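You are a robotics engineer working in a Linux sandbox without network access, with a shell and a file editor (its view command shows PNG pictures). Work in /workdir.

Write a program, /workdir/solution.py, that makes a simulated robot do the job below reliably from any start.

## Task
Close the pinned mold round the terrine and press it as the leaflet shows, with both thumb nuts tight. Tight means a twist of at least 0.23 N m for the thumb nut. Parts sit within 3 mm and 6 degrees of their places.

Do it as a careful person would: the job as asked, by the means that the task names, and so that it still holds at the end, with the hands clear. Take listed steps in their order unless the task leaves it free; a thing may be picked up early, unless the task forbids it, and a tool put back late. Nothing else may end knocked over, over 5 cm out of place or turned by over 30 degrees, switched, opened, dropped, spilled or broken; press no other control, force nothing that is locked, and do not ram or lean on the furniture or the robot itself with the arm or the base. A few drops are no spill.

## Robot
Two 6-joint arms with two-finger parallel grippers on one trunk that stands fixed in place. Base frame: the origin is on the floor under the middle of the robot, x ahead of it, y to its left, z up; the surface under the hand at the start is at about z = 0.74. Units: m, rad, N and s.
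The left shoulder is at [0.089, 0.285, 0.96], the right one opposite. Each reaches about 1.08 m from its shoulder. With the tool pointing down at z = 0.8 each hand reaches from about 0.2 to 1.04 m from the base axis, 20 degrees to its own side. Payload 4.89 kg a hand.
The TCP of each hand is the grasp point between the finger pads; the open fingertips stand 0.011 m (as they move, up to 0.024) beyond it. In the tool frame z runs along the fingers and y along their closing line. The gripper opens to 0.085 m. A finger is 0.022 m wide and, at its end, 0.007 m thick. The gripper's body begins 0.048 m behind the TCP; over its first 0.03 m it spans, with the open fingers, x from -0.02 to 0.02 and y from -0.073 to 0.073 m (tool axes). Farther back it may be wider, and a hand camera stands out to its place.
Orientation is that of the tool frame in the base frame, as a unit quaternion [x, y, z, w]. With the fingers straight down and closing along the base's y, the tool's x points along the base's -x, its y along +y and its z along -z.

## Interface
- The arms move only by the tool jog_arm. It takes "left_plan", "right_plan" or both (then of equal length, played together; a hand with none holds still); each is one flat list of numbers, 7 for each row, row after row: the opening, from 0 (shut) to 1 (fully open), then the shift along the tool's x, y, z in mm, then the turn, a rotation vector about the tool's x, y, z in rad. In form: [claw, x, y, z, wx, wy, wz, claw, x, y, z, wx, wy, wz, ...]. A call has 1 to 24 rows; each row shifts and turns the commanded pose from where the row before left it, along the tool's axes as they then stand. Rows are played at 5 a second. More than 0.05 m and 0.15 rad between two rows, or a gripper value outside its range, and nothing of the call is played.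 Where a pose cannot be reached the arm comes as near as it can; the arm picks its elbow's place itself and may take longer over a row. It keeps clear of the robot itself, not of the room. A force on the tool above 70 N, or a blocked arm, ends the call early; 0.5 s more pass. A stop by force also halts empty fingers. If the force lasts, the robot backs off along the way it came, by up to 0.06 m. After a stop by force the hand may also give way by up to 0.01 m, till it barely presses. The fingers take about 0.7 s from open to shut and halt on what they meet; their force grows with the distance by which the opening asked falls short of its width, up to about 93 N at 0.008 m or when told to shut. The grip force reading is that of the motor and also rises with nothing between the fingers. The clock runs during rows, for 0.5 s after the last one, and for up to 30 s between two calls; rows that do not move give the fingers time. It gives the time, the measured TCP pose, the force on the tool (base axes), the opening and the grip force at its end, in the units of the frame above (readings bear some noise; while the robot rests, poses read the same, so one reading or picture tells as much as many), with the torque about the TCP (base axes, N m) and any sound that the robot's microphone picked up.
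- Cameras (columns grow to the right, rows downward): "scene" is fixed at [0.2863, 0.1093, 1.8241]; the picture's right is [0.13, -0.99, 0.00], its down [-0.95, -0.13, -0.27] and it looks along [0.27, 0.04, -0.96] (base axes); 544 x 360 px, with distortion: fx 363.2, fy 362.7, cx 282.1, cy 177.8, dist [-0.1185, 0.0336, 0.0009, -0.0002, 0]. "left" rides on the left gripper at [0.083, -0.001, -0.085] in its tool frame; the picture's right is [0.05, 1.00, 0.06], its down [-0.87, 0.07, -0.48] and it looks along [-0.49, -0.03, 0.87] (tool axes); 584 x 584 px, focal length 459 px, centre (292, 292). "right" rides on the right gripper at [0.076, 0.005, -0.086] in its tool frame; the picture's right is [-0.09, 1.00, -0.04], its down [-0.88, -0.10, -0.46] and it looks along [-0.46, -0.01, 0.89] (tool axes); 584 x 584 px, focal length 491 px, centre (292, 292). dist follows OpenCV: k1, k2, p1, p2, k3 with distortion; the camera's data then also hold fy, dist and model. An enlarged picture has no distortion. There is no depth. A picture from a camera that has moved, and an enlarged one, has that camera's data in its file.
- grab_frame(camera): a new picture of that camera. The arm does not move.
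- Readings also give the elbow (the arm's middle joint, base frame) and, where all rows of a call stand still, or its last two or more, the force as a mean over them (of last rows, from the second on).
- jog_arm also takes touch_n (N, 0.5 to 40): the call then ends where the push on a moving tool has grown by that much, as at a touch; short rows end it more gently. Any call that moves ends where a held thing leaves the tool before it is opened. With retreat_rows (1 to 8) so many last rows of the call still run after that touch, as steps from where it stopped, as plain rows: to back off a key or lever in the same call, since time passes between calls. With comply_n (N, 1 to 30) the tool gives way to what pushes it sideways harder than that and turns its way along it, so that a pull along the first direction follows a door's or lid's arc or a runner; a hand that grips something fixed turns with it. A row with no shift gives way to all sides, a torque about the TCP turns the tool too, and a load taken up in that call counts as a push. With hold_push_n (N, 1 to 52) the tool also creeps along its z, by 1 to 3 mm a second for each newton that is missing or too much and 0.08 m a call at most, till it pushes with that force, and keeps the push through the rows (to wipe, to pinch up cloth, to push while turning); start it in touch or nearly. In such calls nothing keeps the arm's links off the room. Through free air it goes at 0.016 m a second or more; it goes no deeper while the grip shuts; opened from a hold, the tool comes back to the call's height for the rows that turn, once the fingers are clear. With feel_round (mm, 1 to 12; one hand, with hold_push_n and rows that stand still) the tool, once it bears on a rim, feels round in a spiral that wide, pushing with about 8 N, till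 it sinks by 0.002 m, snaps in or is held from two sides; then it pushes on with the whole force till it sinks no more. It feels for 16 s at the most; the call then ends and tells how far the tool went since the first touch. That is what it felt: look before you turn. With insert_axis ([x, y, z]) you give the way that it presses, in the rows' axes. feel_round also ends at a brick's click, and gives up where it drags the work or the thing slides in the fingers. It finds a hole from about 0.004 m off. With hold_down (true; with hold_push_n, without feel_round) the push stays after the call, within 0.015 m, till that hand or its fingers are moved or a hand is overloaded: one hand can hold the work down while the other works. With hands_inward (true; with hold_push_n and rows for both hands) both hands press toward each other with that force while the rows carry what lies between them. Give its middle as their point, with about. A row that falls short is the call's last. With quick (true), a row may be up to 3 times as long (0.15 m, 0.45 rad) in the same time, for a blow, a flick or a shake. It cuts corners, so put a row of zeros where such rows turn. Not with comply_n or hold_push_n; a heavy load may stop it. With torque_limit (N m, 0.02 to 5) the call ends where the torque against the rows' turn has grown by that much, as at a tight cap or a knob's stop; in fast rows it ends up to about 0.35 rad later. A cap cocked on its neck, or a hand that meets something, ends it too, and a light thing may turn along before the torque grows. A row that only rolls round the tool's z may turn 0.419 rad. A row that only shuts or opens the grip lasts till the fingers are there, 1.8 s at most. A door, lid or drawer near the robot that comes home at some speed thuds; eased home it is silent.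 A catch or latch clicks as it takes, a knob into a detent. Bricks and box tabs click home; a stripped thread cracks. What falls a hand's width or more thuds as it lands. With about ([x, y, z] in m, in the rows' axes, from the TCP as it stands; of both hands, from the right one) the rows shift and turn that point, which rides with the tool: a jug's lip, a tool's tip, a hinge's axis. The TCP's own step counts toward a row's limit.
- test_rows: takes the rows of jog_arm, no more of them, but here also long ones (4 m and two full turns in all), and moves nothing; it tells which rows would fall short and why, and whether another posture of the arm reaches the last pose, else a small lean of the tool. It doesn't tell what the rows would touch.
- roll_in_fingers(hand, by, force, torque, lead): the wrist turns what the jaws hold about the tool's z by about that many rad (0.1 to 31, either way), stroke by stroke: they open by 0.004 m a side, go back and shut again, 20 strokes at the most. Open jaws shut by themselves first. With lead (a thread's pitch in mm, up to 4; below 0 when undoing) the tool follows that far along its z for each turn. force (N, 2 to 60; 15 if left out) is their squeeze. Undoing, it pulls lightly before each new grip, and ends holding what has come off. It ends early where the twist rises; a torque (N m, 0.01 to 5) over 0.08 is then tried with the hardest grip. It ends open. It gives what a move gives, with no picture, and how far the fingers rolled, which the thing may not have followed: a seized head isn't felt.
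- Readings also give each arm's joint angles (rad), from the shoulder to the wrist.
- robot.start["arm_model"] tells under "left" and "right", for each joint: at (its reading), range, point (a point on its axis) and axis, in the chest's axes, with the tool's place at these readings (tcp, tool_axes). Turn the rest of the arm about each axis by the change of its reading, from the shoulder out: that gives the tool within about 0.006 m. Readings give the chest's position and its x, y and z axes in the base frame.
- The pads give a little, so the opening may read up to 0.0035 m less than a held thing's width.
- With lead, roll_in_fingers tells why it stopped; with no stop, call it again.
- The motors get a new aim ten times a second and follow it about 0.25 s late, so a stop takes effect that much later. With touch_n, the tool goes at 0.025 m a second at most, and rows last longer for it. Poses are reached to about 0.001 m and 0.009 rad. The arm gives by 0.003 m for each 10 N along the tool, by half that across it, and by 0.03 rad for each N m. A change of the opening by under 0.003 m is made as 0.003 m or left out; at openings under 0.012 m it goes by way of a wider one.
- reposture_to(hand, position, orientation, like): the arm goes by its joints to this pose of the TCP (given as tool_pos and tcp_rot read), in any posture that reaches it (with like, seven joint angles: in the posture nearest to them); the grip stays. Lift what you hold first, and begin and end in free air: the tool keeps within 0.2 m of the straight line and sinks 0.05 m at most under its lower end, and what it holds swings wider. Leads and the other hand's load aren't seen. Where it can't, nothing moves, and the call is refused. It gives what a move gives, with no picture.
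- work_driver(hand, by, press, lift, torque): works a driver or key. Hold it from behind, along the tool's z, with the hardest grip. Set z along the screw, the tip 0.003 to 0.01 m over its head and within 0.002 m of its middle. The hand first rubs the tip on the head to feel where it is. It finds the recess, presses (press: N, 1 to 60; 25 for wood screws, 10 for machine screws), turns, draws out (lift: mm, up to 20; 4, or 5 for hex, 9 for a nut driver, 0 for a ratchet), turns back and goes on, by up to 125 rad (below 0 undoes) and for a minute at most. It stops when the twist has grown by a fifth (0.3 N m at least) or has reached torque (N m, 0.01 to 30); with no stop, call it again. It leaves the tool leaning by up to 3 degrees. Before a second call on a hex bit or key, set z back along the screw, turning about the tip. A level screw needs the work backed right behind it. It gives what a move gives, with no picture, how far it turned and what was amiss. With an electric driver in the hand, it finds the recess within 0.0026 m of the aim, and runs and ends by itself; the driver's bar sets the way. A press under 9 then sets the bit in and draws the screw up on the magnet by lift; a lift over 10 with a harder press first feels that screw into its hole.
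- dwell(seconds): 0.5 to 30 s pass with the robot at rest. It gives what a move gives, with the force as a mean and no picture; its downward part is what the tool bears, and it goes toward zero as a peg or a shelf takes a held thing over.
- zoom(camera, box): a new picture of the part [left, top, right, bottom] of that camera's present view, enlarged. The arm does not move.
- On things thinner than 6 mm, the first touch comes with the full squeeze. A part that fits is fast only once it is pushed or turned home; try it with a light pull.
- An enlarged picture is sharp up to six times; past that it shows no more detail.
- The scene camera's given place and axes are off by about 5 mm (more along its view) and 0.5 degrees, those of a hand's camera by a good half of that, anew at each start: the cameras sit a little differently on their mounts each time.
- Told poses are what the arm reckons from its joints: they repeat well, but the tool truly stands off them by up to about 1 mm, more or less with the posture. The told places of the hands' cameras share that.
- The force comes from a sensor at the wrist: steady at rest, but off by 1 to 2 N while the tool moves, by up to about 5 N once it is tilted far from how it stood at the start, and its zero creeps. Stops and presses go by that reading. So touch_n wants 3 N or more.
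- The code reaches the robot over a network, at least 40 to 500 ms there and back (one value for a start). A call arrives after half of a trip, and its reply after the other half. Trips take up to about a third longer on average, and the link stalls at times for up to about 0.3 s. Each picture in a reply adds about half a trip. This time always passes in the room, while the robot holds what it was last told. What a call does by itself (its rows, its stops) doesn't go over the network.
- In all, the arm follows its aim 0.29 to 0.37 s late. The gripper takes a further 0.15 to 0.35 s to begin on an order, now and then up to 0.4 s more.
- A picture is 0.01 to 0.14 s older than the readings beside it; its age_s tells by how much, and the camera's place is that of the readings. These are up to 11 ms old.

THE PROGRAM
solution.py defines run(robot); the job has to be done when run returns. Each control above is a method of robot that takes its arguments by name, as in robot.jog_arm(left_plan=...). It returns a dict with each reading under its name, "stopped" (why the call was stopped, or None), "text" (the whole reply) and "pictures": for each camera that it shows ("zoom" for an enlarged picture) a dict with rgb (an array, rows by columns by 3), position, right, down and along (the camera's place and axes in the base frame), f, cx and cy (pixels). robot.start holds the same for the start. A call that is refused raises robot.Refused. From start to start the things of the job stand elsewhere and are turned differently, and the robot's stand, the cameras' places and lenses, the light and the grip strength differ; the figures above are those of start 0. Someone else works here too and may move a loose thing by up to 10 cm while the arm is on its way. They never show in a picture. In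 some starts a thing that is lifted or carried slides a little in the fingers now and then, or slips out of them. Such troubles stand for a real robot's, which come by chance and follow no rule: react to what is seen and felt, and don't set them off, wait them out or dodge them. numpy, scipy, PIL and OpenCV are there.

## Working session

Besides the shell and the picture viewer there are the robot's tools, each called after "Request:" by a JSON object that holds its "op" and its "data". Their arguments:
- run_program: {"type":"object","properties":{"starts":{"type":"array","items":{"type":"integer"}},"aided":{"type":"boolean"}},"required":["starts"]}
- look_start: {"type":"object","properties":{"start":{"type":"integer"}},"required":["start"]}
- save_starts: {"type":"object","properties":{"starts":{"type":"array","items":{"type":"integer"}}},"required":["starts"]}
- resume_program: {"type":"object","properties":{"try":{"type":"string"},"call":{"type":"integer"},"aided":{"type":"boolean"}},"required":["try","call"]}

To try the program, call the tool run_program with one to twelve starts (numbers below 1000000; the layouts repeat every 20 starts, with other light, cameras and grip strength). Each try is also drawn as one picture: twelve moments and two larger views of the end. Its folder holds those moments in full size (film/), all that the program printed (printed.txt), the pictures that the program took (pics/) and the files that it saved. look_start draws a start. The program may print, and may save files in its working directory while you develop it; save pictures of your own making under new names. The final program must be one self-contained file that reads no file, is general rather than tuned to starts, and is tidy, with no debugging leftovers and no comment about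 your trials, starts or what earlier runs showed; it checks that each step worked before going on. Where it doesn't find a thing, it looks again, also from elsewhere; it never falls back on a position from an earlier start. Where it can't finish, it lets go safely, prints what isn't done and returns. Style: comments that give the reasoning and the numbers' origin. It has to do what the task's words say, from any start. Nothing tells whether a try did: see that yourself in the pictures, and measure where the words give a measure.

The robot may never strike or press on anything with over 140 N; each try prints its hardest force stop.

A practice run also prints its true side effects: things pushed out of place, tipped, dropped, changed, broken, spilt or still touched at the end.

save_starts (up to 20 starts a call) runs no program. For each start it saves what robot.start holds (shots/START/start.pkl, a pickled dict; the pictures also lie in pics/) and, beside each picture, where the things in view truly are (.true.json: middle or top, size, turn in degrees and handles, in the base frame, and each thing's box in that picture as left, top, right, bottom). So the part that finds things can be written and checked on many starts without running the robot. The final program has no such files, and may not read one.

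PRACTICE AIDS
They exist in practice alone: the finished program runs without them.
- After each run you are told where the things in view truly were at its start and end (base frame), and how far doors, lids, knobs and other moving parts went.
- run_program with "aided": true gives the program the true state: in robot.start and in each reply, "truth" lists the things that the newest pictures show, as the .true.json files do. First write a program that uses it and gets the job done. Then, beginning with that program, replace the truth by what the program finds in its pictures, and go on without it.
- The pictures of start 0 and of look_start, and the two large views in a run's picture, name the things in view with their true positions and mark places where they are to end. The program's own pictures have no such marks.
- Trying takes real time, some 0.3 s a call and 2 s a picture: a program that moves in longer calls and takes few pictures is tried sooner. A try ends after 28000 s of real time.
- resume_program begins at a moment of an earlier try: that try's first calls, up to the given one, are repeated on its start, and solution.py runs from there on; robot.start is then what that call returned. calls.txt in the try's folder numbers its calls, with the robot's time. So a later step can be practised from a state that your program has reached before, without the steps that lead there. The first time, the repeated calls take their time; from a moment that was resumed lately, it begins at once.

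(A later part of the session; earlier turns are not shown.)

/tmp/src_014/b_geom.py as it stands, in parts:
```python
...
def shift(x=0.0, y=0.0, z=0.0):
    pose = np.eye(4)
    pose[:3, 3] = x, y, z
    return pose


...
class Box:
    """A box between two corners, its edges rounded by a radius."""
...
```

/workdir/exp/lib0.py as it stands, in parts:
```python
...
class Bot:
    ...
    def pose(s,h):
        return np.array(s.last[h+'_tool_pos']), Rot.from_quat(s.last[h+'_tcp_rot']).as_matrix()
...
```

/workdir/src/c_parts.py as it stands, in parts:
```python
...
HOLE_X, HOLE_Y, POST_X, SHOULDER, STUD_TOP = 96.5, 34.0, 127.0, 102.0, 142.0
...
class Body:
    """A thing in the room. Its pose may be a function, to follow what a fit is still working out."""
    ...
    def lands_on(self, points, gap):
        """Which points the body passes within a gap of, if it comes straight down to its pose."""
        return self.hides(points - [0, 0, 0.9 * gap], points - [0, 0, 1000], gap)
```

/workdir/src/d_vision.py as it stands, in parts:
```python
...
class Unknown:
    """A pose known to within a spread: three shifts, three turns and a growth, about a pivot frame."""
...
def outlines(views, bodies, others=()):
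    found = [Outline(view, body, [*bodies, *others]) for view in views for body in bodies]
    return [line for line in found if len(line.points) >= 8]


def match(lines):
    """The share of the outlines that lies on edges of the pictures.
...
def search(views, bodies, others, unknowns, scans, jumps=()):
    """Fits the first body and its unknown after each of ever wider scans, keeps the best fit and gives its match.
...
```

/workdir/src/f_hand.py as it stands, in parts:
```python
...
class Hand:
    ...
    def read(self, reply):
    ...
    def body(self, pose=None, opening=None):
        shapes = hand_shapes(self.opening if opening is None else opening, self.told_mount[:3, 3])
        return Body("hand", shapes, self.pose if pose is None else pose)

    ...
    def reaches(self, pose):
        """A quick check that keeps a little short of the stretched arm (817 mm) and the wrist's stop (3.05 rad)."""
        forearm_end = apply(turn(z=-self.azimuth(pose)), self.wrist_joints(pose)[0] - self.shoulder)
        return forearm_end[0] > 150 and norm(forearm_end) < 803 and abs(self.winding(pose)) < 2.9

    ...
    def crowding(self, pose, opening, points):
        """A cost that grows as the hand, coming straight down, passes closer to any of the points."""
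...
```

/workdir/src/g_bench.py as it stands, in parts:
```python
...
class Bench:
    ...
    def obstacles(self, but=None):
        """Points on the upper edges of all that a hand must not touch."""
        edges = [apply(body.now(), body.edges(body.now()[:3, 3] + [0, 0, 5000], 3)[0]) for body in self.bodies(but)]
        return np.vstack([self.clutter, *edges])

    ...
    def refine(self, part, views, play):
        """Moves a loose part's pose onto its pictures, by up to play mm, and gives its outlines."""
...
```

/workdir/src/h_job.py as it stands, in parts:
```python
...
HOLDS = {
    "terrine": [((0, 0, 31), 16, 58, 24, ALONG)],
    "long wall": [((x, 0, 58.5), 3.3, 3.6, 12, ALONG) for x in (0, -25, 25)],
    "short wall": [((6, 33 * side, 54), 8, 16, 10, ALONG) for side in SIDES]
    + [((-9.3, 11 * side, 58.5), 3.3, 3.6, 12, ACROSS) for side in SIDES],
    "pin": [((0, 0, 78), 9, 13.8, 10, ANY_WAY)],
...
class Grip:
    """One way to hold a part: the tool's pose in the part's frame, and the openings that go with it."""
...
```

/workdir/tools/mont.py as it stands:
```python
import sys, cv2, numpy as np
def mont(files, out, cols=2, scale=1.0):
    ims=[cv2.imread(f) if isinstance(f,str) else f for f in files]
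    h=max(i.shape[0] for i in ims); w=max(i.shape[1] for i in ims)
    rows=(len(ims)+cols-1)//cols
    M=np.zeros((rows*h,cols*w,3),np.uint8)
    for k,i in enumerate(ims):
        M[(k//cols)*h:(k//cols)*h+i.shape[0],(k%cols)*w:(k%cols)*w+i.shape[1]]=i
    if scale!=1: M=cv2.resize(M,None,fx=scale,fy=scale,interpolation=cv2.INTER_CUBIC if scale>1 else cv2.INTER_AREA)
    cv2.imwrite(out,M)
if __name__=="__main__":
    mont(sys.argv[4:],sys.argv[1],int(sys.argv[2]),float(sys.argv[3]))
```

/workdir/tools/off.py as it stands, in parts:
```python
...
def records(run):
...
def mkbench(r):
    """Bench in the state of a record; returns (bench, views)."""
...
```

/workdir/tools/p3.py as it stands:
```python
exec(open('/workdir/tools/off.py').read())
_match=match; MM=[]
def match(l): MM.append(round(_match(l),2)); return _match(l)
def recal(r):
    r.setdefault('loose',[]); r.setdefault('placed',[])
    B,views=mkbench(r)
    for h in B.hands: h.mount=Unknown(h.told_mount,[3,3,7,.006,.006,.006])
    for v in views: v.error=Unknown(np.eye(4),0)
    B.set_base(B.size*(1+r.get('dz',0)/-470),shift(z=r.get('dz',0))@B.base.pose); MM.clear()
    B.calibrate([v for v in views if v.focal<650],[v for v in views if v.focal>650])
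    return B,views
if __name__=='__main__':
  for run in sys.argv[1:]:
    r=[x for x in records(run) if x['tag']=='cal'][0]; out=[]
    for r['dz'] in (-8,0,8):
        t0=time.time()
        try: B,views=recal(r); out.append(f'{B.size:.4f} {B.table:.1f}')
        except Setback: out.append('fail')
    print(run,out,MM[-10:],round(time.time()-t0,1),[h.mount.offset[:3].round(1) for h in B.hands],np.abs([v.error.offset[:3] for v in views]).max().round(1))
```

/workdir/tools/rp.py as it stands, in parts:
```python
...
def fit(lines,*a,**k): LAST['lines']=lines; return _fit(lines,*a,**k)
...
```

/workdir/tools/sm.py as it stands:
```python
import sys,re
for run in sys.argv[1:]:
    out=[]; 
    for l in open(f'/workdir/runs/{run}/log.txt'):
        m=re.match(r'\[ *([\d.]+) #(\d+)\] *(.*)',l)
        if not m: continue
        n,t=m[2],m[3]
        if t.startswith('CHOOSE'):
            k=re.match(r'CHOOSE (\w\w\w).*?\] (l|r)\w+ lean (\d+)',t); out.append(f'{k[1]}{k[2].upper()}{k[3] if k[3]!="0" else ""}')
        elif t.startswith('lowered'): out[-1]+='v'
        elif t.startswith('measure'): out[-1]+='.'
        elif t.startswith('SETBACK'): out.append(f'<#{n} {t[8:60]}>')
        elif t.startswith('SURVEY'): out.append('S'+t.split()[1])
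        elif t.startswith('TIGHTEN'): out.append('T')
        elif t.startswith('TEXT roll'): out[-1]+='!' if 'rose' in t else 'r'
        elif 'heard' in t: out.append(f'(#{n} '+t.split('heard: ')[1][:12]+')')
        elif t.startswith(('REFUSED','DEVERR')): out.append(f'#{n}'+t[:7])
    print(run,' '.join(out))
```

Request:
{"op": "run_program", "data": {"starts": [69,72,40,41,43,44,45,47]}}

```text
start 69: the program ran to its end; ended at 1170 s after 489 calls; force stops 0; side effects: none; picture: runs/016_start69/film.png
truly, at the start (base frame, m): terrine press base middle [0.439, -0.003, 0.801], turned -160.0 degrees; pork terrine middle [0.432, -0.289, 0.754], turned 91.0 degrees; long mold wall middle [0.535, 0.287, 0.761], turned -100.0 degrees; long mold wall middle [0.598, 0.289, 0.761], turned -85.0 degrees; short mold wall middle [0.737, 0.288, 0.761], turned 61.0 degrees; short mold wall middle [0.36, 0.314, 0.761], turned -68.0 degrees; mold pin middle [0.734, 0.063, 0.779], turned -101.0 degrees; mold pin middle [0.728, 0.023, 0.779], turned -101.0 degrees; mold pin middle [0.721, -0.016, 0.779], turned -101.0 degrees; mold pin middle [0.713, -0.056, 0.779], turned -101.0 degrees; pressing plate middle [0.704, -0.283, 0.749], turned -72.0 degrees; press bar middle [0.643, 0.012, 0.736], turned -87.0 degrees; press spacer middle [0.83, -0.294, 0.736], turned 80.0 degrees; press spacer middle [0.56, -0.199, 0.736], turned -48.0 degrees; thumb nut middle [0.823, 0.22, 0.739], turned -134.0 degrees; thumb nut middle [0.367, 0.169, 0.739], turned -41.0 degrees
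truly, at the end (base frame, m): terrine press base middle [0.439, -0.003, 0.801], turned -161.0 degrees; pork terrine middle [0.439, -0.003, 0.77], turned -161.0 degrees; long mold wall middle [0.427, 0.029, 0.771], turned -161.0 degrees; long mold wall middle [0.45, -0.036, 0.771], turned -161.0 degrees; short mold wall middle [0.528, 0.027, 0.771], turned 19.0 degrees; short mold wall middle [0.35, -0.035, 0.771], turned -161.0 degrees; mold pin middle [0.519, 0.061, 0.777], turned -160.0 degrees; mold pin middle [0.542, -0.004, 0.777], turned -99.0 degrees; mold pin middle [0.359, -0.068, 0.777], turned -130.0 degrees; mold pin middle [0.337, -0.003, 0.777], turned -70.0 degrees; pressing plate middle [0.438, -0.003, 0.813], turned 20.0 degrees; press bar middle [0.439, -0.003, 0.838], turned -161.0 degrees; press spacer middle [0.319, -0.045, 0.85], turned 169.0 degrees; press spacer middle [0.559, 0.039, 0.85], turned -18.0 degrees; thumb nut middle [0.319, -0.045, 0.865], turned -160.0 degrees; thumb nut middle [0.559, 0.039, 0.865], turned -123.0 degrees
Setback: the long wall slipped out of the fingers
The mold is closed and pressed, and both thumb nuts are tight.
time 1169.8 calls 489

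start 72: the program ran to its end; ended at 1318 s after 848 calls; force stops 0; side effects: none; picture: runs/016_start72/film.png
truly, at the start (base frame, m): terrine press base middle [0.704, -0.034, 0.821], turned -95.0 degrees; pork terrine middle [0.504, -0.335, 0.78], turned 129.0 degrees; long mold wall middle [0.683, 0.25, 0.779], turned -105.0 degrees; long mold wall middle [0.814, 0.277, 0.779], turned -73.0 degrees; short mold wall middle [0.52, 0.155, 0.779], turned -45.0 degrees; short mold wall middle [0.927, 0.335, 0.779], turned -163.0 degrees; mold pin middle [0.885, 0.06, 0.798], turned -106.0 degrees; mold pin middle [0.871, 0.019, 0.798], turned -119.0 degrees; mold pin middle [0.862, -0.022, 0.798], turned -106.0 degrees; mold pin middle [0.849, -0.062, 0.798], turned -101.0 degrees; pressing plate middle [0.732, -0.313, 0.766], turned -104.0 degrees; press bar middle [0.796, 0.002, 0.753], turned 86.0 degrees; press spacer middle [0.57, -0.017, 0.753], turned 128.0 degrees; press spacer middle [0.59, -0.1, 0.753], turned 173.0 degrees; thumb nut middle [0.733, 0.181, 0.755], turned 152.0 degrees; thumb nut middle [0.842, -0.259, 0.755], turned -82.0 degrees
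truly, at the end (base frame, m): terrine press base middle [0.704, -0.034, 0.821], turned -95.0 degrees; long mold wall middle [0.74, -0.038, 0.79], turned -95.0 degrees; long mold wall middle [0.669, -0.031, 0.79], turned -95.0 degrees; short mold wall middle [0.713, 0.064, 0.79], turned 85.0 degrees; short mold wall middle [0.695, -0.133, 0.79], turned -95.0 degrees; mold pin middle [0.659, -0.133, 0.796], turned -125.0 degrees; mold pin middle [0.749, 0.063, 0.796], turned -108.0 degrees; mold pin middle [0.731, -0.139, 0.796], turned -125.0 degrees; mold pin middle [0.678, 0.07, 0.796], turned -90.0 degrees; pressing plate middle [0.704, -0.035, 0.834], turned -95.0 degrees; press bar middle [0.796, 0.002, 0.753], turned 86.0 degrees; press spacer middle [0.57, -0.017, 0.753], turned 128.0 degrees; press spacer middle [0.59, -0.1, 0.753], turned 173.0 degrees; thumb nut middle [0.733, 0.181, 0.755], turned 152.0 degrees; thumb nut middle [0.842, -0.259, 0.755], turned -82.0 degrees; small yellow board middle [0.555, -0.322, 0.751], turned -143.0 degrees
Setback: no terrine was found that a hand can get at
Setback: no bar was found that a hand can get at
Setback: no bar was found that a hand can get at
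Setback: no bar was found that a hand can get at
Setback: no bar was found that a hand can get at
Setback: no bar was found that a hand can get at
Not done: fit bar, fit spacer, fit spacer, fit nut, fit nut, tighten nut, tighten nut
time 1317.5 calls 848

start 40: the program ran to its end; ended at 1319 s after 494 calls; force stops 0; side effects: none; picture: runs/016_start40/film.png
truly, at the start (base frame, m): terrine press base middle [0.47, 0.104, 0.814], turned -139.0 degrees; pork terrine middle [0.623, -0.177, 0.77], turned 174.0 degrees; long mold wall middle [0.57, 0.409, 0.772], turned -79.0 degrees; long mold wall middle [0.609, 0.431, 0.772], turned -79.0 degrees; short mold wall middle [0.766, 0.391, 0.772], turned -98.0 degrees; short mold wall middle [0.501, 0.404, 0.772], turned -146.0 degrees; mold pin middle [0.825, 0.207, 0.791], turned -88.0 degrees; mold pin middle [0.827, 0.165, 0.791], turned -88.0 degrees; mold pin middle [0.829, 0.123, 0.791], turned -88.0 degrees; mold pin middle [0.831, 0.081, 0.791], turned -88.0 degrees; pressing plate middle [0.819, -0.198, 0.76], turned -78.0 degrees; press bar middle [0.717, 0.192, 0.746], turned -87.0 degrees; press spacer middle [0.777, -0.032, 0.746], turned 130.0 degrees; press spacer middle [0.949, -0.171, 0.746], turned -94.0 degrees; thumb nut middle [0.718, -0.071, 0.749], turned -112.0 degrees; thumb nut middle [0.8, 0.435, 0.749], turned -102.0 degrees
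truly, at the end (base frame, m): terrine press base middle [0.469, 0.104, 0.814], turned -139.0 degrees; long mold wall middle [0.493, 0.077, 0.783], turned -139.0 degrees; long mold wall middle [0.446, 0.131, 0.783], turned -139.0 degrees; short mold wall middle [0.395, 0.04, 0.783], turned -139.0 degrees; short mold wall middle [0.545, 0.168, 0.783], turned 40.0 degrees; mold pin middle [0.523, 0.197, 0.789], turned -140.0 degrees; mold pin middle [0.417, 0.011, 0.789], turned -139.0 degrees; mold pin middle [0.369, 0.065, 0.789], turned -109.0 degrees; mold pin middle [0.57, 0.143, 0.789], turned -79.0 degrees; pressing plate middle [0.47, 0.105, 0.827], turned 41.0 degrees; press bar middle [0.469, 0.105, 0.853], turned -140.0 degrees; press spacer middle [0.57, 0.191, 0.866], turned 140.0 degrees; press spacer middle [0.368, 0.018, 0.866], turned -52.0 degrees; thumb nut middle [0.368, 0.018, 0.881], turned -130.0 degrees; thumb nut middle [0.571, 0.191, 0.881], turned -125.0 degrees; small yellow board middle [0.693, -0.311, 0.744], turned -69.0 degrees
Setback: the spacer is not where it was
The mold is closed and pressed, and both thumb nuts are tight.
time 1318.4 calls 494

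start 41: the program ran to its end; ended at 1284 s after 523 calls; force stops 0; side effects: none; picture: runs/016_start41/film.png
truly, at the start (base frame, m): terrine press base middle [0.447, -0.017, 0.825], turned 177.0 degrees; pork terrine middle [0.769, -0.442, 0.775], turned -14.0 degrees; long mold wall middle [0.517, 0.284, 0.782], turned -106.0 degrees; long mold wall middle [0.622, 0.218, 0.782], turned -93.0 degrees; short mold wall middle [0.833, 0.277, 0.782], turned -145.0 degrees; short mold wall middle [0.697, 0.227, 0.782], turned -60.0 degrees; mold pin middle [0.784, -0.022, 0.801], turned -93.0 degrees; mold pin middle [0.782, -0.065, 0.801], turned -93.0 degrees; mold pin middle [0.78, -0.108, 0.801], turned -93.0 degrees; mold pin middle [0.778, -0.15, 0.801], turned -93.0 degrees; pressing plate middle [0.447, -0.264, 0.777], turned -50.0 degrees; press bar middle [0.695, -0.002, 0.755], turned -95.0 degrees; press spacer middle [0.608, -0.139, 0.755], turned -114.0 degrees; press spacer middle [0.687, -0.277, 0.755], turned -53.0 degrees; thumb nut middle [0.769, -0.309, 0.758], turned 20.0 degrees; thumb nut middle [0.448, 0.162, 0.758], turned -69.0 degrees
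truly, at the end (base frame, m): terrine press base middle [0.447, -0.017, 0.825], turned 177.0 degrees; long mold wall middle [0.444, -0.054, 0.793], turned 177.0 degrees; long mold wall middle [0.449, 0.019, 0.793], turned 177.0 degrees; short mold wall middle [0.346, -0.012, 0.793], turned 177.0 degrees; short mold wall middle [0.548, -0.023, 0.793], turned -3.0 degrees; mold pin middle [0.553, 0.014, 0.799], turned -95.0 degrees; mold pin middle [0.346, 0.025, 0.799], turned -62.0 degrees; mold pin middle [0.548, -0.059, 0.799], turned -92.0 degrees; mold pin middle [0.341, -0.048, 0.799], turned -62.0 degrees; pressing plate middle [0.446, -0.018, 0.838], turned -3.0 degrees; press bar middle [0.447, -0.017, 0.865], turned -3.0 degrees; press spacer middle [0.311, -0.009, 0.877], turned -88.0 degrees; press spacer middle [0.582, -0.025, 0.877], turned 22.0 degrees; thumb nut middle [0.311, -0.01, 0.893], turned -45.0 degrees; thumb nut middle [0.583, -0.024, 0.893], turned -107.0 degrees; pin holder middle [0.78, -0.085, 0.767], turned -93.0 degrees
Setback: the spacer slipped out of the fingers
The mold is closed and pressed, and both thumb nuts are tight.
time 1283.9 calls 523

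start 43: the program did not end by itself; ended at 135 s after 78 calls; force stops 0; side effects: press terrine is still touched; picture: runs/016_start43/film.png
truly, at the start (base frame, m): terrine press base middle [0.509, -0.118, 0.819], turned 177.0 degrees; pork terrine middle [0.466, -0.328, 0.781], turned -29.0 degrees; long mold wall middle [0.571, 0.292, 0.779], turned -83.0 degrees; long mold wall middle [0.664, 0.305, 0.779], turned -70.0 degrees; short mold wall middle [0.496, 0.257, 0.779], turned -104.0 degrees; short mold wall middle [0.591, 0.063, 0.779], turned 104.0 degrees; mold pin middle [0.766, 0.161, 0.797], turned -70.0 degrees; mold pin middle [0.781, 0.124, 0.797], turned -70.0 degrees; mold pin middle [0.795, 0.087, 0.797], turned -70.0 degrees; mold pin middle [0.808, 0.049, 0.797], turned -70.0 degrees; pressing plate middle [0.785, -0.306, 0.767], turned -162.0 degrees; press bar middle [0.706, -0.067, 0.754], turned -98.0 degrees; press spacer middle [0.668, 0.039, 0.754], turned 54.0 degrees; press spacer middle [0.899, -0.278, 0.754], turned -108.0 degrees; thumb nut middle [0.813, -0.18, 0.757], turned -160.0 degrees; thumb nut middle [0.746, 0.287, 0.757], turned 113.0 degrees
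truly, at the end (base frame, m): terrine press base middle [0.509, -0.118, 0.819], turned 177.0 degrees; pork terrine middle [0.509, -0.119, 0.792], turned -3.0 degrees; long mold wall middle [0.571, 0.292, 0.779], turned -83.0 degrees; long mold wall middle [0.664, 0.305, 0.779], turned -70.0 degrees; short mold wall middle [0.496, 0.257, 0.779], turned -104.0 degrees; short mold wall middle [0.591, 0.063, 0.779], turned 104.0 degrees; mold pin middle [0.766, 0.161, 0.797], turned -70.0 degrees; mold pin middle [0.781, 0.124, 0.797], turned -70.0 degrees; mold pin middle [0.795, 0.087, 0.797], turned -70.0 degrees; mold pin middle [0.808, 0.049, 0.797], turned -70.0 degrees; pressing plate middle [0.785, -0.306, 0.767], turned -162.0 degrees; press bar middle [0.706, -0.067, 0.754], turned -98.0 degrees; press spacer middle [0.668, 0.039, 0.754], turned 54.0 degrees; press spacer middle [0.899, -0.278, 0.754], turned -108.0 degrees; thumb nut middle [0.813, -0.18, 0.757], turned -160.0 degrees; thumb nut middle [0.746, 0.287, 0.757], turned 113.0 degrees

start 44: the program ran to its end; ended at 452 s after 288 calls; force stops 0; side effects: none; picture: runs/016_start44/film.png
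truly, at the start (base frame, m): terrine press base middle [0.457, 0.057, 0.805], turned -152.0 degrees; pork terrine middle [0.492, -0.161, 0.767], turned 133.0 degrees; long mold wall middle [0.503, 0.345, 0.767], turned -43.0 degrees; long mold wall middle [0.649, 0.322, 0.767], turned -95.0 degrees; short mold wall middle [0.691, 0.303, 0.767], turned 8.0 degrees; short mold wall middle [0.833, 0.4, 0.767], turned 87.0 degrees; mold pin middle [0.794, 0.083, 0.784], turned -88.0 degrees; mold pin middle [0.795, 0.045, 0.784], turned -88.0 degrees; mold pin middle [0.796, 0.007, 0.784], turned -88.0 degrees; mold pin middle [0.797, -0.031, 0.784], turned -88.0 degrees; pressing plate middle [0.704, -0.318, 0.755], turned -100.0 degrees; press bar middle [0.638, 0.05, 0.743], turned -82.0 degrees; press spacer middle [0.693, 0.041, 0.743], turned -99.0 degrees; press spacer middle [0.778, -0.089, 0.743], turned -84.0 degrees; thumb nut middle [0.737, 0.237, 0.745], turned 73.0 degrees; thumb nut middle [0.897, -0.286, 0.745], turned 50.0 degrees
truly, at the end (base frame, m): terrine press base middle [0.457, 0.057, 0.805], turned -152.0 degrees; pork terrine middle [0.492, -0.161, 0.767], turned 133.0 degrees; long mold wall middle [0.503, 0.345, 0.767], turned -43.0 degrees; long mold wall middle [0.649, 0.322, 0.767], turned -95.0 degrees; short mold wall middle [0.691, 0.303, 0.767], turned 8.0 degrees; short mold wall middle [0.833, 0.4, 0.767], turned 87.0 degrees; mold pin middle [0.794, 0.083, 0.784], turned -88.0 degrees; mold pin middle [0.795, 0.045, 0.784], turned -88.0 degrees; mold pin middle [0.796, 0.007, 0.784], turned -88.0 degrees; mold pin middle [0.797, -0.031, 0.784], turned -88.0 degrees; pressing plate middle [0.704, -0.318, 0.755], turned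 -100.0 degrees; press bar middle [0.638, 0.05, 0.743], turned -82.0 degrees; press spacer middle [0.693, 0.041, 0.743], turned -99.0 degrees; press spacer middle [0.778, -0.089, 0.743], turned -84.0 degrees; thumb nut middle [0.737, 0.237, 0.745], turned 73.0 degrees; thumb nut middle [0.897, -0.286, 0.745], turned 50.0 degrees
Setback: the terrine is not where it was
Setback: the terrine is not where it was
Setback: the terrine is not where it was
Setback: the terrine is not where it was
Setback: the terrine is not where it was
Not done: fit terrine, fit long wall, fit long wall, fit short wall, fit short wall, fit pin, fit pin, fit pin, fit pin, fit plate, fit bar, fit spacer, fit spacer, fit nut, fit nut, tighten nut, tighten nut
time 452.4 calls 288

start 45: the program ran to its end; ended at 1365 s after 516 calls; force stops 0; side effects: none; picture: runs/016_start45/film.png
truly, at the start (base frame, m): terrine press base middle [0.46, -0.04, 0.802], turned 90.0 degrees; pork terrine middle [0.421, -0.412, 0.763], turned -18.0 degrees; long mold wall middle [0.419, 0.31, 0.764], turned -81.0 degrees; long mold wall middle [0.547, 0.228, 0.764], turned -86.0 degrees; short mold wall middle [0.706, 0.172, 0.764], turned -85.0 degrees; short mold wall middle [0.656, 0.245, 0.764], turned -68.0 degrees; mold pin middle [0.759, 0.066, 0.781], turned -96.0 degrees; mold pin middle [0.755, 0.028, 0.781], turned -96.0 degrees; mold pin middle [0.749, -0.01, 0.781], turned -96.0 degrees; mold pin middle [0.747, -0.048, 0.781], turned -96.0 degrees; pressing plate middle [0.631, -0.343, 0.752], turned -98.0 degrees; press bar middle [0.685, -0.043, 0.74], turned -84.0 degrees; press spacer middle [0.557, -0.122, 0.74], turned -121.0 degrees; press spacer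 middle [0.834, 0.231, 0.74], turned -19.0 degrees; thumb nut middle [0.725, -0.261, 0.742], turned 65.0 degrees; thumb nut middle [0.78, -0.4, 0.742], turned 81.0 degrees
truly, at the end (base frame, m): terrine press base middle [0.459, -0.04, 0.802], turned 90.0 degrees; long mold wall middle [0.492, -0.04, 0.773], turned -90.0 degrees; long mold wall middle [0.427, -0.04, 0.773], turned -90.0 degrees; short mold wall middle [0.46, 0.05, 0.773], turned 89.0 degrees; short mold wall middle [0.459, -0.131, 0.773], turned -90.0 degrees; mold pin middle [0.428, 0.053, 0.779], turned -122.0 degrees; mold pin middle [0.493, 0.052, 0.779], turned -91.0 degrees; mold pin middle [0.492, -0.133, 0.779], turned -123.0 degrees; mold pin middle [0.427, -0.132, 0.779], turned -90.0 degrees; pressing plate middle [0.459, -0.04, 0.813], turned -90.0 degrees; press bar middle [0.459, -0.04, 0.838], turned -90.0 degrees; press spacer middle [0.459, -0.162, 0.849], turned -151.0 degrees; press spacer middle [0.46, 0.082, 0.849], turned -50.0 degrees; thumb nut middle [0.459, -0.162, 0.863], turned -52.0 degrees; thumb nut middle [0.459, 0.082, 0.863], turned 18.0 degrees; small yellow board middle [0.511, -0.331, 0.738], turned -107.0 degrees
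Setback: the plate slipped out of the fingers
The mold is closed and pressed, and both thumb nuts are tight.
time 1364.9 calls 516

start 47: the program ran to its end; ended at 856 s after 577 calls; force stops 0; side effects: press side0 was dropped, not set down; picture: runs/016_start47/film.png
truly, at the start (base frame, m): terrine press base middle [0.478, 0.06, 0.807], turned 169.0 degrees; pork terrine middle [0.574, -0.195, 0.765], turned -139.0 degrees; long mold wall middle [0.577, 0.282, 0.765], turned -97.0 degrees; long mold wall middle [0.629, 0.35, 0.765], turned -76.0 degrees; short mold wall middle [0.401, 0.244, 0.765], turned -7.0 degrees; short mold wall middle [0.755, 0.29, 0.765], turned -53.0 degrees; mold pin middle [0.793, 0.088, 0.784], turned -91.0 degrees; mold pin middle [0.791, 0.045, 0.784], turned -91.0 degrees; mold pin middle [0.79, 0.003, 0.784], turned -91.0 degrees; mold pin middle [0.789, -0.039, 0.784], turned -91.0 degrees; pressing plate middle [0.757, -0.281, 0.752], turned -97.0 degrees; press bar middle [0.696, -0.004, 0.739], turned -74.0 degrees; press spacer middle [0.702, 0.234, 0.739], turned 15.0 degrees; press spacer middle [0.796, -0.166, 0.739], turned 175.0 degrees; thumb nut middle [0.826, 0.344, 0.741], turned -143.0 degrees; thumb nut middle [0.904, -0.32, 0.741], turned -118.0 degrees
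truly, at the end (base frame, m): terrine press base middle [0.478, 0.06, 0.807], turned 169.0 degrees; pork terrine middle [0.478, 0.061, 0.775], turned 169.0 degrees; long mold wall middle [0.532, 0.302, 0.74], turned -90.0 degrees; long mold wall middle [0.472, 0.024, 0.776], turned 169.0 degrees; short mold wall middle [0.401, 0.244, 0.765], turned -7.0 degrees; short mold wall middle [0.755, 0.29, 0.765], turned -53.0 degrees; mold pin middle [0.793, 0.088, 0.784], turned -91.0 degrees; mold pin middle [0.791, 0.045, 0.784], turned -91.0 degrees; mold pin middle [0.79, 0.003, 0.784], turned -91.0 degrees; mold pin middle [0.789, -0.039, 0.784], turned -91.0 degrees; pressing plate middle [0.757, -0.281, 0.752], turned -97.0 degrees; press bar middle [0.696, -0.004, 0.739], turned -74.0 degrees; press spacer middle [0.702, 0.234, 0.739], turned 15.0 degrees; press spacer middle [0.796, -0.166, 0.739], turned 175.0 degrees; thumb nut middle [0.826, 0.344, 0.741], turned -143.0 degrees; thumb nut middle [0.904, -0.32, 0.741], turned -118.0 degrees
Setback: the long wall slipped out of the fingers
Setback: the long wall is not where it was
Setback: no long wall was found that a hand can get at
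Setback: no long wall was found that a hand can get at
Setback: no long wall was found that a hand can get at
Setback: no long wall was found that a hand can get at
Not done: fit long wall, fit short wall, fit short wall, fit pin, fit pin, fit pin, fit pin, fit plate, fit bar, fit spacer, fit spacer, fit nut, fit nut, tighten nut, tighten nut
time 855.8 calls 577
```

```bash
cd /workdir; python3 tools/sm.py 016_start{69,72,40,41,43,44,45,47}; ls runs/016_start43 | head -30; tail -5 runs/016_start43/log.txt | cut -c1-250; cat runs/016_start43/printed.txt | tail; tail -4 runs/016_start43/calls.txt | cut -c1-300
```

```text
016_start69 S16 terR...v lonL..v lonL <#117 the long wall slipped out of the fingers> S14 lonL..v shoL10..v shoL10..v pinL..v pinR..v pinL..v pinR..v plaR..v barL..v spaR..v spaR..v nutL..v nutL..v Tr! Tr!
016_start72 S15 S16 <#113 no terrine was found that a hand can get at> S16 terR...v lonL...v lonL...v shoL10..v shoL20..v pinR..v pinR10..v pinL10..v pinL10..v plaR..v S6 <#448 no bar was found that a hand can get at> S6 S6 <#548 no bar was found that a hand can get at> S6 S6 <#648 no bar was found that a hand can get at> S6 S6 <#748 no bar was found that a hand can get at> S6 S6 <#848 no bar was found that a hand can get at>
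016_start40 S16 terR..v lonL..v lonL...v shoL10..v shoL10..v pinL..v pinL..v pinL..v pinL...v plaR..v barL..v spaL <#308 the spacer is not where it was> S5 spaL..v spaR10..v nutL..v nutR..v Tr! Tr!
016_start41 S16 terR...v lonL..v lonL...v shoL10..v shoL10..v pinR..v pinR..v pinR..v pinR..v plaR..v barR..v spaR..v spaR (#334 thud) <#334 the spacer slipped out of the fingers> S4 spaR..v nutR..v..v nutL..v Trr! Trr!
016_start43 S16 terR.
016_start44 S16 terR <#66 the terrine is not where it was> S16 terR <#121 the terrine is not where it was> S16 terR <#176 the terrine is not where it was> S16 terR <#231 the terrine is not where it was> S16 terR <#286 the terrine is not where it was>
016_start45 S16 terR..v lonL...v.v lonL...v shoL10...v shoL20..v pinL..v pinR..v pinL..v pinR..v plaR <#274 the plate slipped out of the fingers> S7 plaR..v barR..v spaL..v spaR..v nutR..v nutR..v Trr! Trr!
016_start47 S16 terR...v lonL (#96 thud) <#96 the long wall slipped out of the fingers> S15 lonL...v lonL <#175 the long wall is not where it was> S13 S13 <#277 no long wall was found that a hand can get at> S13 S13 <#377 no long wall was found that a hand can get at> S13 S13 <#477 no long wall was found that a hand can get at> S13 S13 <#577 no long wall was found that a hand can get at>
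calls.txt
film
film.png
log.txt
o063_cal.jpg
o065_rterrine.jpg
o067_rterrine.jpg
o074_mterrine.jpg
pics
printed.txt
rec.pkl
solution.py
[ 123.2 #70]     go r [ 465. -330.  851.] err [-0.8  0.1 -0.4] [-0. -0. -0.] F [ 0.  -0.4 -4.4] w 55.5 
[ 124.4 #71]     go r [ 465. -330.  945.] err [ 0.  -0.3  0. ] [-0. -0. -0.] F [ 0.4 -1.2 -4.3] w 55.5 
[ 126.2 #72]     go r [ 509. -117.  944.] err [-1.   1.1 -0.3] [-5.  2.  1.] F [ 0.  -0.7 -4. ] w 55.5 
[ 126.2 #74]   measure terrine dbase [0.7 0.7 1.2] [ 1. -1. -1.] dpart [-0.   0.2  2.5] [3. 1. 5.] OFF [  0.9  -1.6 142.4] [ 4. -0. -1.] te91:0.80 ba92:0.87 te117:0.65 ba852:0.78 [0.79, 0.79, 0.66, 0.72, 0.71]
[ 134.5 #76]     feel r [ 510. -119.  806.] err [ 0.8 -0.8 -0.7] [-1.  1. -3.] F [-0.3 -1.8 -3.7] w 55.5 
75 132.8 s jog_arm
76 134.5 s jog_arm
77 134.7 s zoom
78 134.8 s zoom
```

```bash
cd /workdir && ls -la --time-style=full-iso runs/016_start43 runs/016_start43/pics | tail -12 | cut -c24-; ls -la --time-style=full-iso runs/016_start43 | cut -c24-;  for s in 69 72 40 41 44 45 47; do stat -c '%y %n' runs/016_start$s/o06*cal.jpg runs/016_start$s/log.txt; done; cat tools/off.py; cat runs/016_start43/pics/078*.json | head -c 600
```

```text
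t    199 1970-01-01 00:00:00.000000000 +0000 078_zoom.json
t 504134 1970-01-01 00:00:00.000000000 +0000 078_zoom.png
t    197 1970-01-01 00:00:00.000000000 +0000 080_zoom.json
t 499385 1970-01-01 00:00:00.000000000 +0000 080_zoom.png
t    195 1970-01-01 00:00:00.000000000 +0000 088_zoom.json
t 503781 1970-01-01 00:00:00.000000000 +0000 088_zoom.png
t    202 1970-01-01 00:00:00.000000000 +0000 089_zoom.json
t 465113 1970-01-01 00:00:00.000000000 +0000 089_zoom.png
t    198 1970-01-01 00:00:00.000000000 +0000 093_zoom.json
t 501232 1970-01-01 00:00:00.000000000 +0000 093_zoom.png
t    202 1970-01-01 00:00:00.000000000 +0000 094_zoom.json
t 471505 1970-01-01 00:00:00.000000000 +0000 094_zoom.png

nt    4096 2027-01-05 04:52:31.598035385 +0000 .
nt    4096 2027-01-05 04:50:03.154028288 +0000 ..
nt    1298 1970-01-01 00:00:00.000000000 +0000 calls.txt
nt    4096 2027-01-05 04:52:31.154035364 +0000 film
nt 1513332 1970-01-01 00:00:00.000000000 +0000 film.png
nt    5325 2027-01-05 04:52:01.258033934 +0000 log.txt
nt  760710 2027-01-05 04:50:38.966030000 +0000 o063_cal.jpg
nt  113339 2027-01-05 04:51:29.335043867 +0000 o065_rterrine.jpg
nt  230936 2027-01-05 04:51:34.242032643 +0000 o067_rterrine.jpg
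nt  251570 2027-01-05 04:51:50.010033397 +0000 o074_mterrine.jpg
nt    4096 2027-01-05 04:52:03.656465510 +0000 pics
nt       0 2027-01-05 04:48:45.972605608 +0000 printed.txt
nt  117683 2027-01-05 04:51:49.982033395 +0000 rec.pkl
nt   76577 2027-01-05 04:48:45.690176367 +0000 solution.py
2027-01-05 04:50:46.542030363 +0000 runs/016_start69/o064_cal.jpg
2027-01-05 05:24:08.379407996 +0000 runs/016_start69/log.txt
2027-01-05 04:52:16.642034670 +0000 runs/016_start72/o063_cal.jpg
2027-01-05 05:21:38.342118890 +0000 runs/016_start72/log.txt
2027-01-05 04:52:27.866035206 +0000 runs/016_start40/o064_cal.jpg
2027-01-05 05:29:42.879539789 +0000 runs/016_start40/log.txt
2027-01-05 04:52:08.242034268 +0000 runs/016_start41/o063_cal.jpg
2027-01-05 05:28:12.142137716 +0000 runs/016_start41/log.txt
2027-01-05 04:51:52.270033505 +0000 runs/016_start44/o064_cal.jpg
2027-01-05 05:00:13.046057445 +0000 runs/016_start44/log.txt
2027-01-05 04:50:59.194030967 +0000 runs/016_start45/o065_cal.jpg
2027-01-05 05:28:40.486830347 +0000 runs/016_start45/log.txt
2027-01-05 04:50:48.574030460 +0000 runs/016_start47/o064_cal.jpg
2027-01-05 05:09:00.298082651 +0000 runs/016_start47/log.txt
import sys, pickle, glob, time, os
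for f in sorted(glob.glob('/workdir/src/*.py')): exec(compile(open(f).read(),f,'exec'))
sys.path.insert(0,'/workdir/tools')
from mont import mont
np.set_printoptions(precision=2,suppress=True,linewidth=200)
class FakeHand:
    def __init__(s,start,h):
        T=shift(*1000*np.array(start[h+'_tool_pos'])); T[:3,:3]=Rotation.from_quat(start[h+'_tcp_rot']).as_matrix()
        s.told_mount=inverse(T)@camera_pose(start['pictures'][h]); s.mount=Unknown(s.told_mount,[3,3,7,.006,.006,.006]); s.opening=85.1; s.name=h
def draw(view,lines,zoom=1):
    im=cv2.resize(view.rgb[...,::-1],None,fx=zoom,fy=zoom,interpolation=cv2.INTER_CUBIC)
    im=np.clip(im*min(2.0,110/np.median(im)),0,255).astype(np.uint8)
    for l in lines:
        if l.view is view:
            for p,w in zip(l.pixels(),l.support()): cv2.circle(im,tuple(np.round(((p+.5)*zoom-.5)*8).astype(int)),7,(0,255,0) if w>0.4 else (0,0,255),-1,cv2.LINE_AA,3)
    return im
import json, types
def records(run):
    d=f'/workdir/runs/{run}'
    files=dict(zip([int(l.split()[0]) for l in open(d+'/calls.txt') if 'zoom' in l],sorted(glob.glob(d+'/pics/*_zoom.png'))))
    out=[]
    with open(d+'/rec.pkl','rb') as f:
        while True:
            try: r=pickle.load(f)
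            except EOFError: break
            for v in r['views']: v['file']=files.get(v['n'])
            r['run']=run; out.append(r)
    return out
def mkview(v,hand=None):
    H=hand or types.SimpleNamespace(told_mount=v['told'],mount=Unknown(v['mount'],[3,3,7,.006,.006,.006]),name=v['h'])
    H.opening=v['opening']
    V=View(dict(v['pic'],rgb=cv2.imread(v['file'])[...,::-1]),H); V.error=Unknown(v['error'],0); V.truth=v['truth']; V.rgb=cv2.imread(v['file'])[...,::-1]
    return V

class FakeRobot:
    Refused=KeyError
    def __init__(s): s.start=pickle.load(open('/workdir/shots/0/start.pkl','rb'))
def mkbench(r):
    """Bench in the state of a record; returns (bench, views)."""
    B=Bench(FakeRobot()); H={h.name:h for h in B.hands}
    for v in r['views']:
        h=H[v['h']]; h.told_mount=v['told']; h.mount=Unknown(v['mount'],[3,3,7,.006,.006,.006])
    views=[mkview(v,H[v['h']]) for v in r['views']]
    if r.get('base') is not None:
        B.set_base(r['size'],r['base']); B.table=r['table']
        B.loose=[Body(k,B.shapes[k],p) for k,p in r['loose']]; B.placed=[Body(k,B.shapes[k],p) for k,p in r['placed']]
    if 'clutter' in r: B.clutter=r['clutter']
    return B,views
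{"position": [0.3903, -0.2941, 1.0281], "right": [0.4998, 0.8653, 0.039], "down": [0.7847, -0.4714, 0.4027], "along": [0.3668, -0.1706, -0.9145], "f": 469.3, "cx": 292.0, "cy": 292.0, "age_s": 0.039}
```

```bash
cd /workdir && grep -E "confirm|SURVEY|CAL" runs/016_start44/log.txt | cut -c1-170 | head -6; grep -E "SURVEY|CAL" runs/016_start72/log.txt | cut -c1-200 | head -5;  grep -h " measure " runs/01[456]_*/log.txt | python3 -c "
import sys,re
for l in sys.stdin:
    k=re.search(r'measure (.*) dbase.*dpart \[(.*?)\] \[(.*?)\]',l)
    if not k: continue
    a=[float(x) for x in k[2].split()]; b=[float(x) for x in k[3].split()]
    if max(map(abs,a))>2.6 or max(map(abs,b))>60: print(k[1],a,b)
"; grep -h "confirm terr" runs/01[56]_*/log.txt | sed 's/.* z //' | tr '\n' '|'
```

```text
[  89.7 #64] CAL size 0.9503 base [457.4  56.7 736.4] [ -0.  -1. 487.] [array([-0.37, -0.52,  0.52]), array([-2.89,  1.17,  5.33])] ba771:0.63 ba766:0.65 ba811:0.61 ba811
[  89.7 #64] SURVEY 16 loose 3885 clutter cpu 28 bar[638.  50.   2.] plate[ 704. -317.    1.] terri[ 492. -160.   10.] rack[795.  26.   1.] long [504. 345.   1.] long [65
[ 114.5 #66]   confirm terrine [-0.5  4.1 -0.6] [  1.  11. -69.] z 8.6 te119:0.34
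[ 171.3 #118] SURVEY 16 loose 3820 clutter cpu 20 bar[638.  50.   0.] plate[ 704. -317.   -2.] terri[ 492. -160.    7.] rack[795.  26.   0.] long [504. 345.  -1.] long [6
[ 197.9 #121]   confirm terrine [-1.3  3.8 -1. ] [  0.  17. -66.] z 5.9 te118:0.32
[ 259.1 #173] SURVEY 16 loose 3904 clutter cpu 20 bar[638.  50.  -1.] plate[ 704. -317.   -3.] terri[ 492. -160.    7.] rack[796.  26.  -2.] long [504. 345.  -2.] long [6
[  94.9 #63] CAL size 1.0537 base [704.2 -34.8 746.6] [  -1.    0. 1488.] [array([ 0.22, -1.57,  6.56]), array([ 1.76, -0.27,  3.62])] ba910:0.65 ba908:0.69 ba907:0.62 ba908:0.66 ba918:0.57 ba918:0.57
[  94.9 #63] SURVEY 15 loose 3461 clutter cpu 28 bar[796.   2.  -1.] plate[ 732. -314.   -2.] rack[867.  -1.  -2.] long [814. 277.  -1.] long [683. 250.  -1.] short[925. 333.  -1.] short[522. 153.  -1
[ 174.6 #113] SURVEY 16 loose 2576 clutter cpu 22 bar[796.   2.   0.] plate[ 733. -314.    0.] terri[ 504. -336.   10.] rack[867.  -1.   0.] long [683. 250.   0.] long [814. 277.   0.] short[925. 334.
[ 248.9 #163] SURVEY 16 loose 2795 clutter cpu 21 bar[796.   2.   0.] plate[ 732. -313.    0.] terri[ 504. -336.    9.] rack[867.  -1.  -1.] long [814. 277.   0.] long [683. 250.   0.] short[925. 334.
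[ 794.3 #448] SURVEY 6 loose 2855 clutter cpu 12 bar[796.   2.   0.] rack[867.  -1.   0.] nut[ 843. -260.    0.] nut[733. 181.   0.] space[571. -17.   0.] space[ 591. -100.    0.]
nut [0.3, -0.0, -0.3] [0.0, -12.0, 79.0]
nut [-0.9, -0.2, 0.7] [-2.0, 5.0, 116.0]
spacer [-0.6, -0.4, -2.8] [-3.0, 14.0, -0.0]
terrine [3.4, -0.0, -0.8] [9.0, -1.0, 1.0]
pin [1.5, 0.4, -2.7] [5.0, -25.0, -0.0]
terrine [0.4, 0.1, 5.0] [-1.0, -129.0, -5.0]
plate [0.2, 0.0, 7.0] [1.0, -2.0, 0.0]
long wall [0.3, -0.0, 3.0] [-4.0, -2.0, -1.0]
plate [-0.5, -0.0, 6.8] [1.0, 5.0, -0.0]
long wall [0.3, -0.0, 2.8] [7.0, 3.0, 1.0]
long wall [0.4, -0.0, 3.8] [18.0, -0.0, -0.0]
terrine [0.4, 0.0, 6.2] [-2.0, 2.0, -0.0]
nut [-1.1, 0.1, 2.3] [0.0, 23.0, -109.0]
nut [-0.4, 0.0, 0.6] [0.0, -5.0, -109.0]
nut [0.1, -0.0, -0.2] [-0.0, 1.0, -111.0]
nut [-0.1, -0.0, 0.1] [0.0, -2.0, -111.0]
nut [0.3, -0.1, -0.9] [-0.0, 5.0, 97.0]
nut [-0.1, -0.1, 0.1] [0.0, -2.0, 102.0]
nut [-0.1, -0.1, 0.4] [-0.0, 0.0, -126.0]
nut [0.0, -0.1, 0.2] [0.0, -2.0, -96.0]
terrine [0.2, 0.1, 6.4] [1.0, -1.0, 2.0]
0.6 te110:0.90|0.6 te110:0.89 te168:0.89|1.3 te116:0.69|0.6 te116:0.67 te176:0.69|0.8 te118:0.68|0.4 te140:0.63 te176:0.68|7.5 te132:0.73|6.9 te132:0.72 te180:0.66|-3.6 te120:0.81|-4.0 te120:0.67 te167:0.73|17.2 te128:0.90|17.1 te130:0.85 te184:0.84|0.0 te110:0.83|0.1 te115:0.65 te176:0.73|5.4 te113:0.71|5.6 te118:0.54 te162:0.70|2.0 te112:0.64|0.1 te111:0.57 te171:0.68|10.0 te112:0.66|9.6 te112:0.65 te164:0.69|8.6 te119:0.34|5.9 te118:0.32|5.4 te116:0.32|6.1 te116:0.31|6.6 te120:0.32|7.4 te112:0.82|7.0 te112:0.74 te158:0.81|7.7 te110:0.62|7.5 te110:0.61 te166:0.63|0.5 te106:0.79|1.1 te104:0.74 te161:0.80|8.5 te116:0.69|8.8 te116:0.69 te175:0.68|
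```

View /workdir/runs/016_start44/o066_rterrine.jpg

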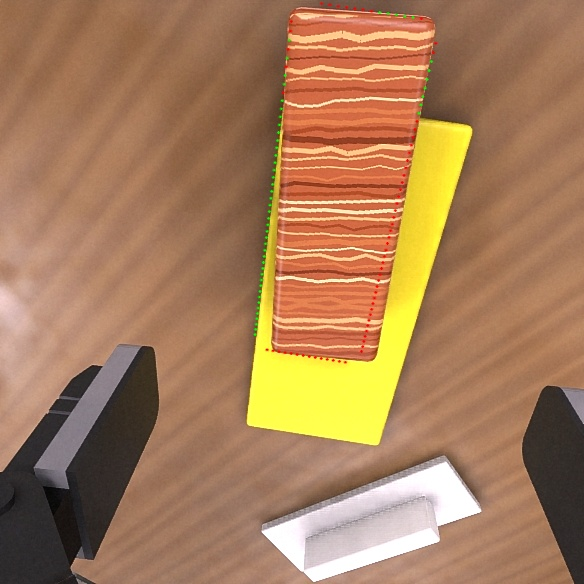

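```bash
cd /workdir && cat > /tmp/t.py <<'EOF'
import sys; sys.argv=['x']
exec(open('/workdir/tools/rp.py').read())
runs=[os.path.basename(d) for d in sorted(glob.glob('/workdir/runs/01[56]_*')) if d[-2:] not in ('49','52')]
for run in runs:
    R=records(run); out=[]
    for r in R:
        if r['tag'] not in('rterrine','mterrine','iterrine') or r['n']>175: continue
        B,views=mkbench(r); pose=[p for k,p in r['bodies'] if k=='terrine'][0]; s=[]
        for M in ([1.2,-.6,-.6],[1.6,-1.6,0],[1.5,-1.2,-.3]):
            MEAT=np.array([M]); 
            if r['tag'][0]=='r':
                part=[b for b in B.loose if b.kind=='terrine'][0]; part.pose=r['before']; s.append(match(B.refine(part,views,8 if len(views)==1 else 2)))
            else:
                part=Body('terrine',B.shapes['terrine'],Unknown(pose,[1,1,1,.01,.01,.01]))
                if r['tag'][0]=='m': w=views[0].opening/2; b=part.shapes[0]; part.shapes=[Box([b.low[0],-w,0],[b.high[0],w,b.high[2]],b.radius,False)]
                h=views[0].hand; h.pose=views[0].tool; h.opening=views[0].opening
                L=outlines(views,[part],[B.base,h.body()]); fit(L,[part.pose]); s.append(match(L))
        out.append(r['tag'][0]+'/'.join(f'{100*x:.0f}' for x in s))
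    print(run[-2:],*out)
EOF
python3 /tmp/t.py
```

```text
42 r90/84/88 r89/84/87 m76/77/79 m90/86/89 i79/73/76
46 r69/71/71 r69/70/71 m15/16/16 r68/70/71 r66/66/66 m64/66/66 m78/78/79 i79/81/81
48 r73/82/80 r69/75/75 m78/77/79 m82/82/82 i79/79/80
57 r83/86/86 r70/68/68 m70/72/72 m80/83/82 m81/83/82 i84/85/85
40 r71/80/79 r63/69/68 m72/75/76 m83/84/85 i81/83/83
41 r64/52/59 r64/54/61 m67/64/67 m75/71/74 m76/73/75 i73/70/72
43 r66/77/78 r68/77/79 m72/71/72
44 r34/91/88 r32/90/87
45 r82/74/80 r78/72/78 m69/61/66 m82/77/80 i81/77/80
47 r62/81/78 r63/77/74 m68/70/70 m80/82/82 m80/82/82 i77/80/79
69 r79/63/73 r78/65/74 m62/58/59 m78/71/75 m77/70/74 i73/70/72
72 r69/80/79 r69/77/76
```

```bash
cd /workdir && cat > /tmp/t2.py <<'EOF'
exec(open('/workdir/tools/off.py').read())
R=records('016_start72'); r=[x for x in R if x['tag']=='survey' and x['n']==448][0]
B,views=mkbench(r); seat=shift(z=SHOULDER*B.size)
part=[b for b in B.loose if b.kind=='bar'][0]; pts=B.obstacles(part)
for hand in B.hands:
  for hold in HOLDS['bar'][:1]+HOLDS['bar'][3:]:
    for hd in hold[-1]:
        g=Grip(B.size,hold,hd,0); take=part.pose@g.tool; body=hand.body(take,g.opening); hit=pts[body.lands_on(pts,0)]
        print(hand.name,hold[0],round(hd),hand.reaches(take),hand.crowding(take,g.opening,pts),len(hit),(hit.mean(0)-[0,0,B.table]).round() if len(hit) else '')
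cv2.imwrite('/workdir/v/a.png',views[4].rgb[...,::-1])
EOF
python3 /tmp/t2.py
```

```text
left (0, 0, 7) 0 True 100.0 32 [747.   6.  65.]
left (0, 0, 7) 3 True 100.0 32 [747.   6.  65.]
left (-50, 0, 7) 0 True 100.0 33 [743. -48.  63.]
left (-50, 0, 7) 3 True 100.0 33 [743. -48.  63.]
left (50, 0, 7) 0 True 100.0 123 [749.  60.  72.]
left (50, 0, 7) 3 True 100.0 123 [749.  60.  72.]
right (0, 0, 7) 0 True 100.0 32 [747.   6.  65.]
right (0, 0, 7) 3 True 100.0 32 [747.   6.  65.]
right (-50, 0, 7) 0 True 100.0 33 [743. -48.  63.]
right (-50, 0, 7) 3 True 100.0 33 [743. -48.  63.]
right (50, 0, 7) 0 True 100.0 123 [749.  60.  72.]
right (50, 0, 7) 3 True 100.0 123 [749.  60.  72.]
```

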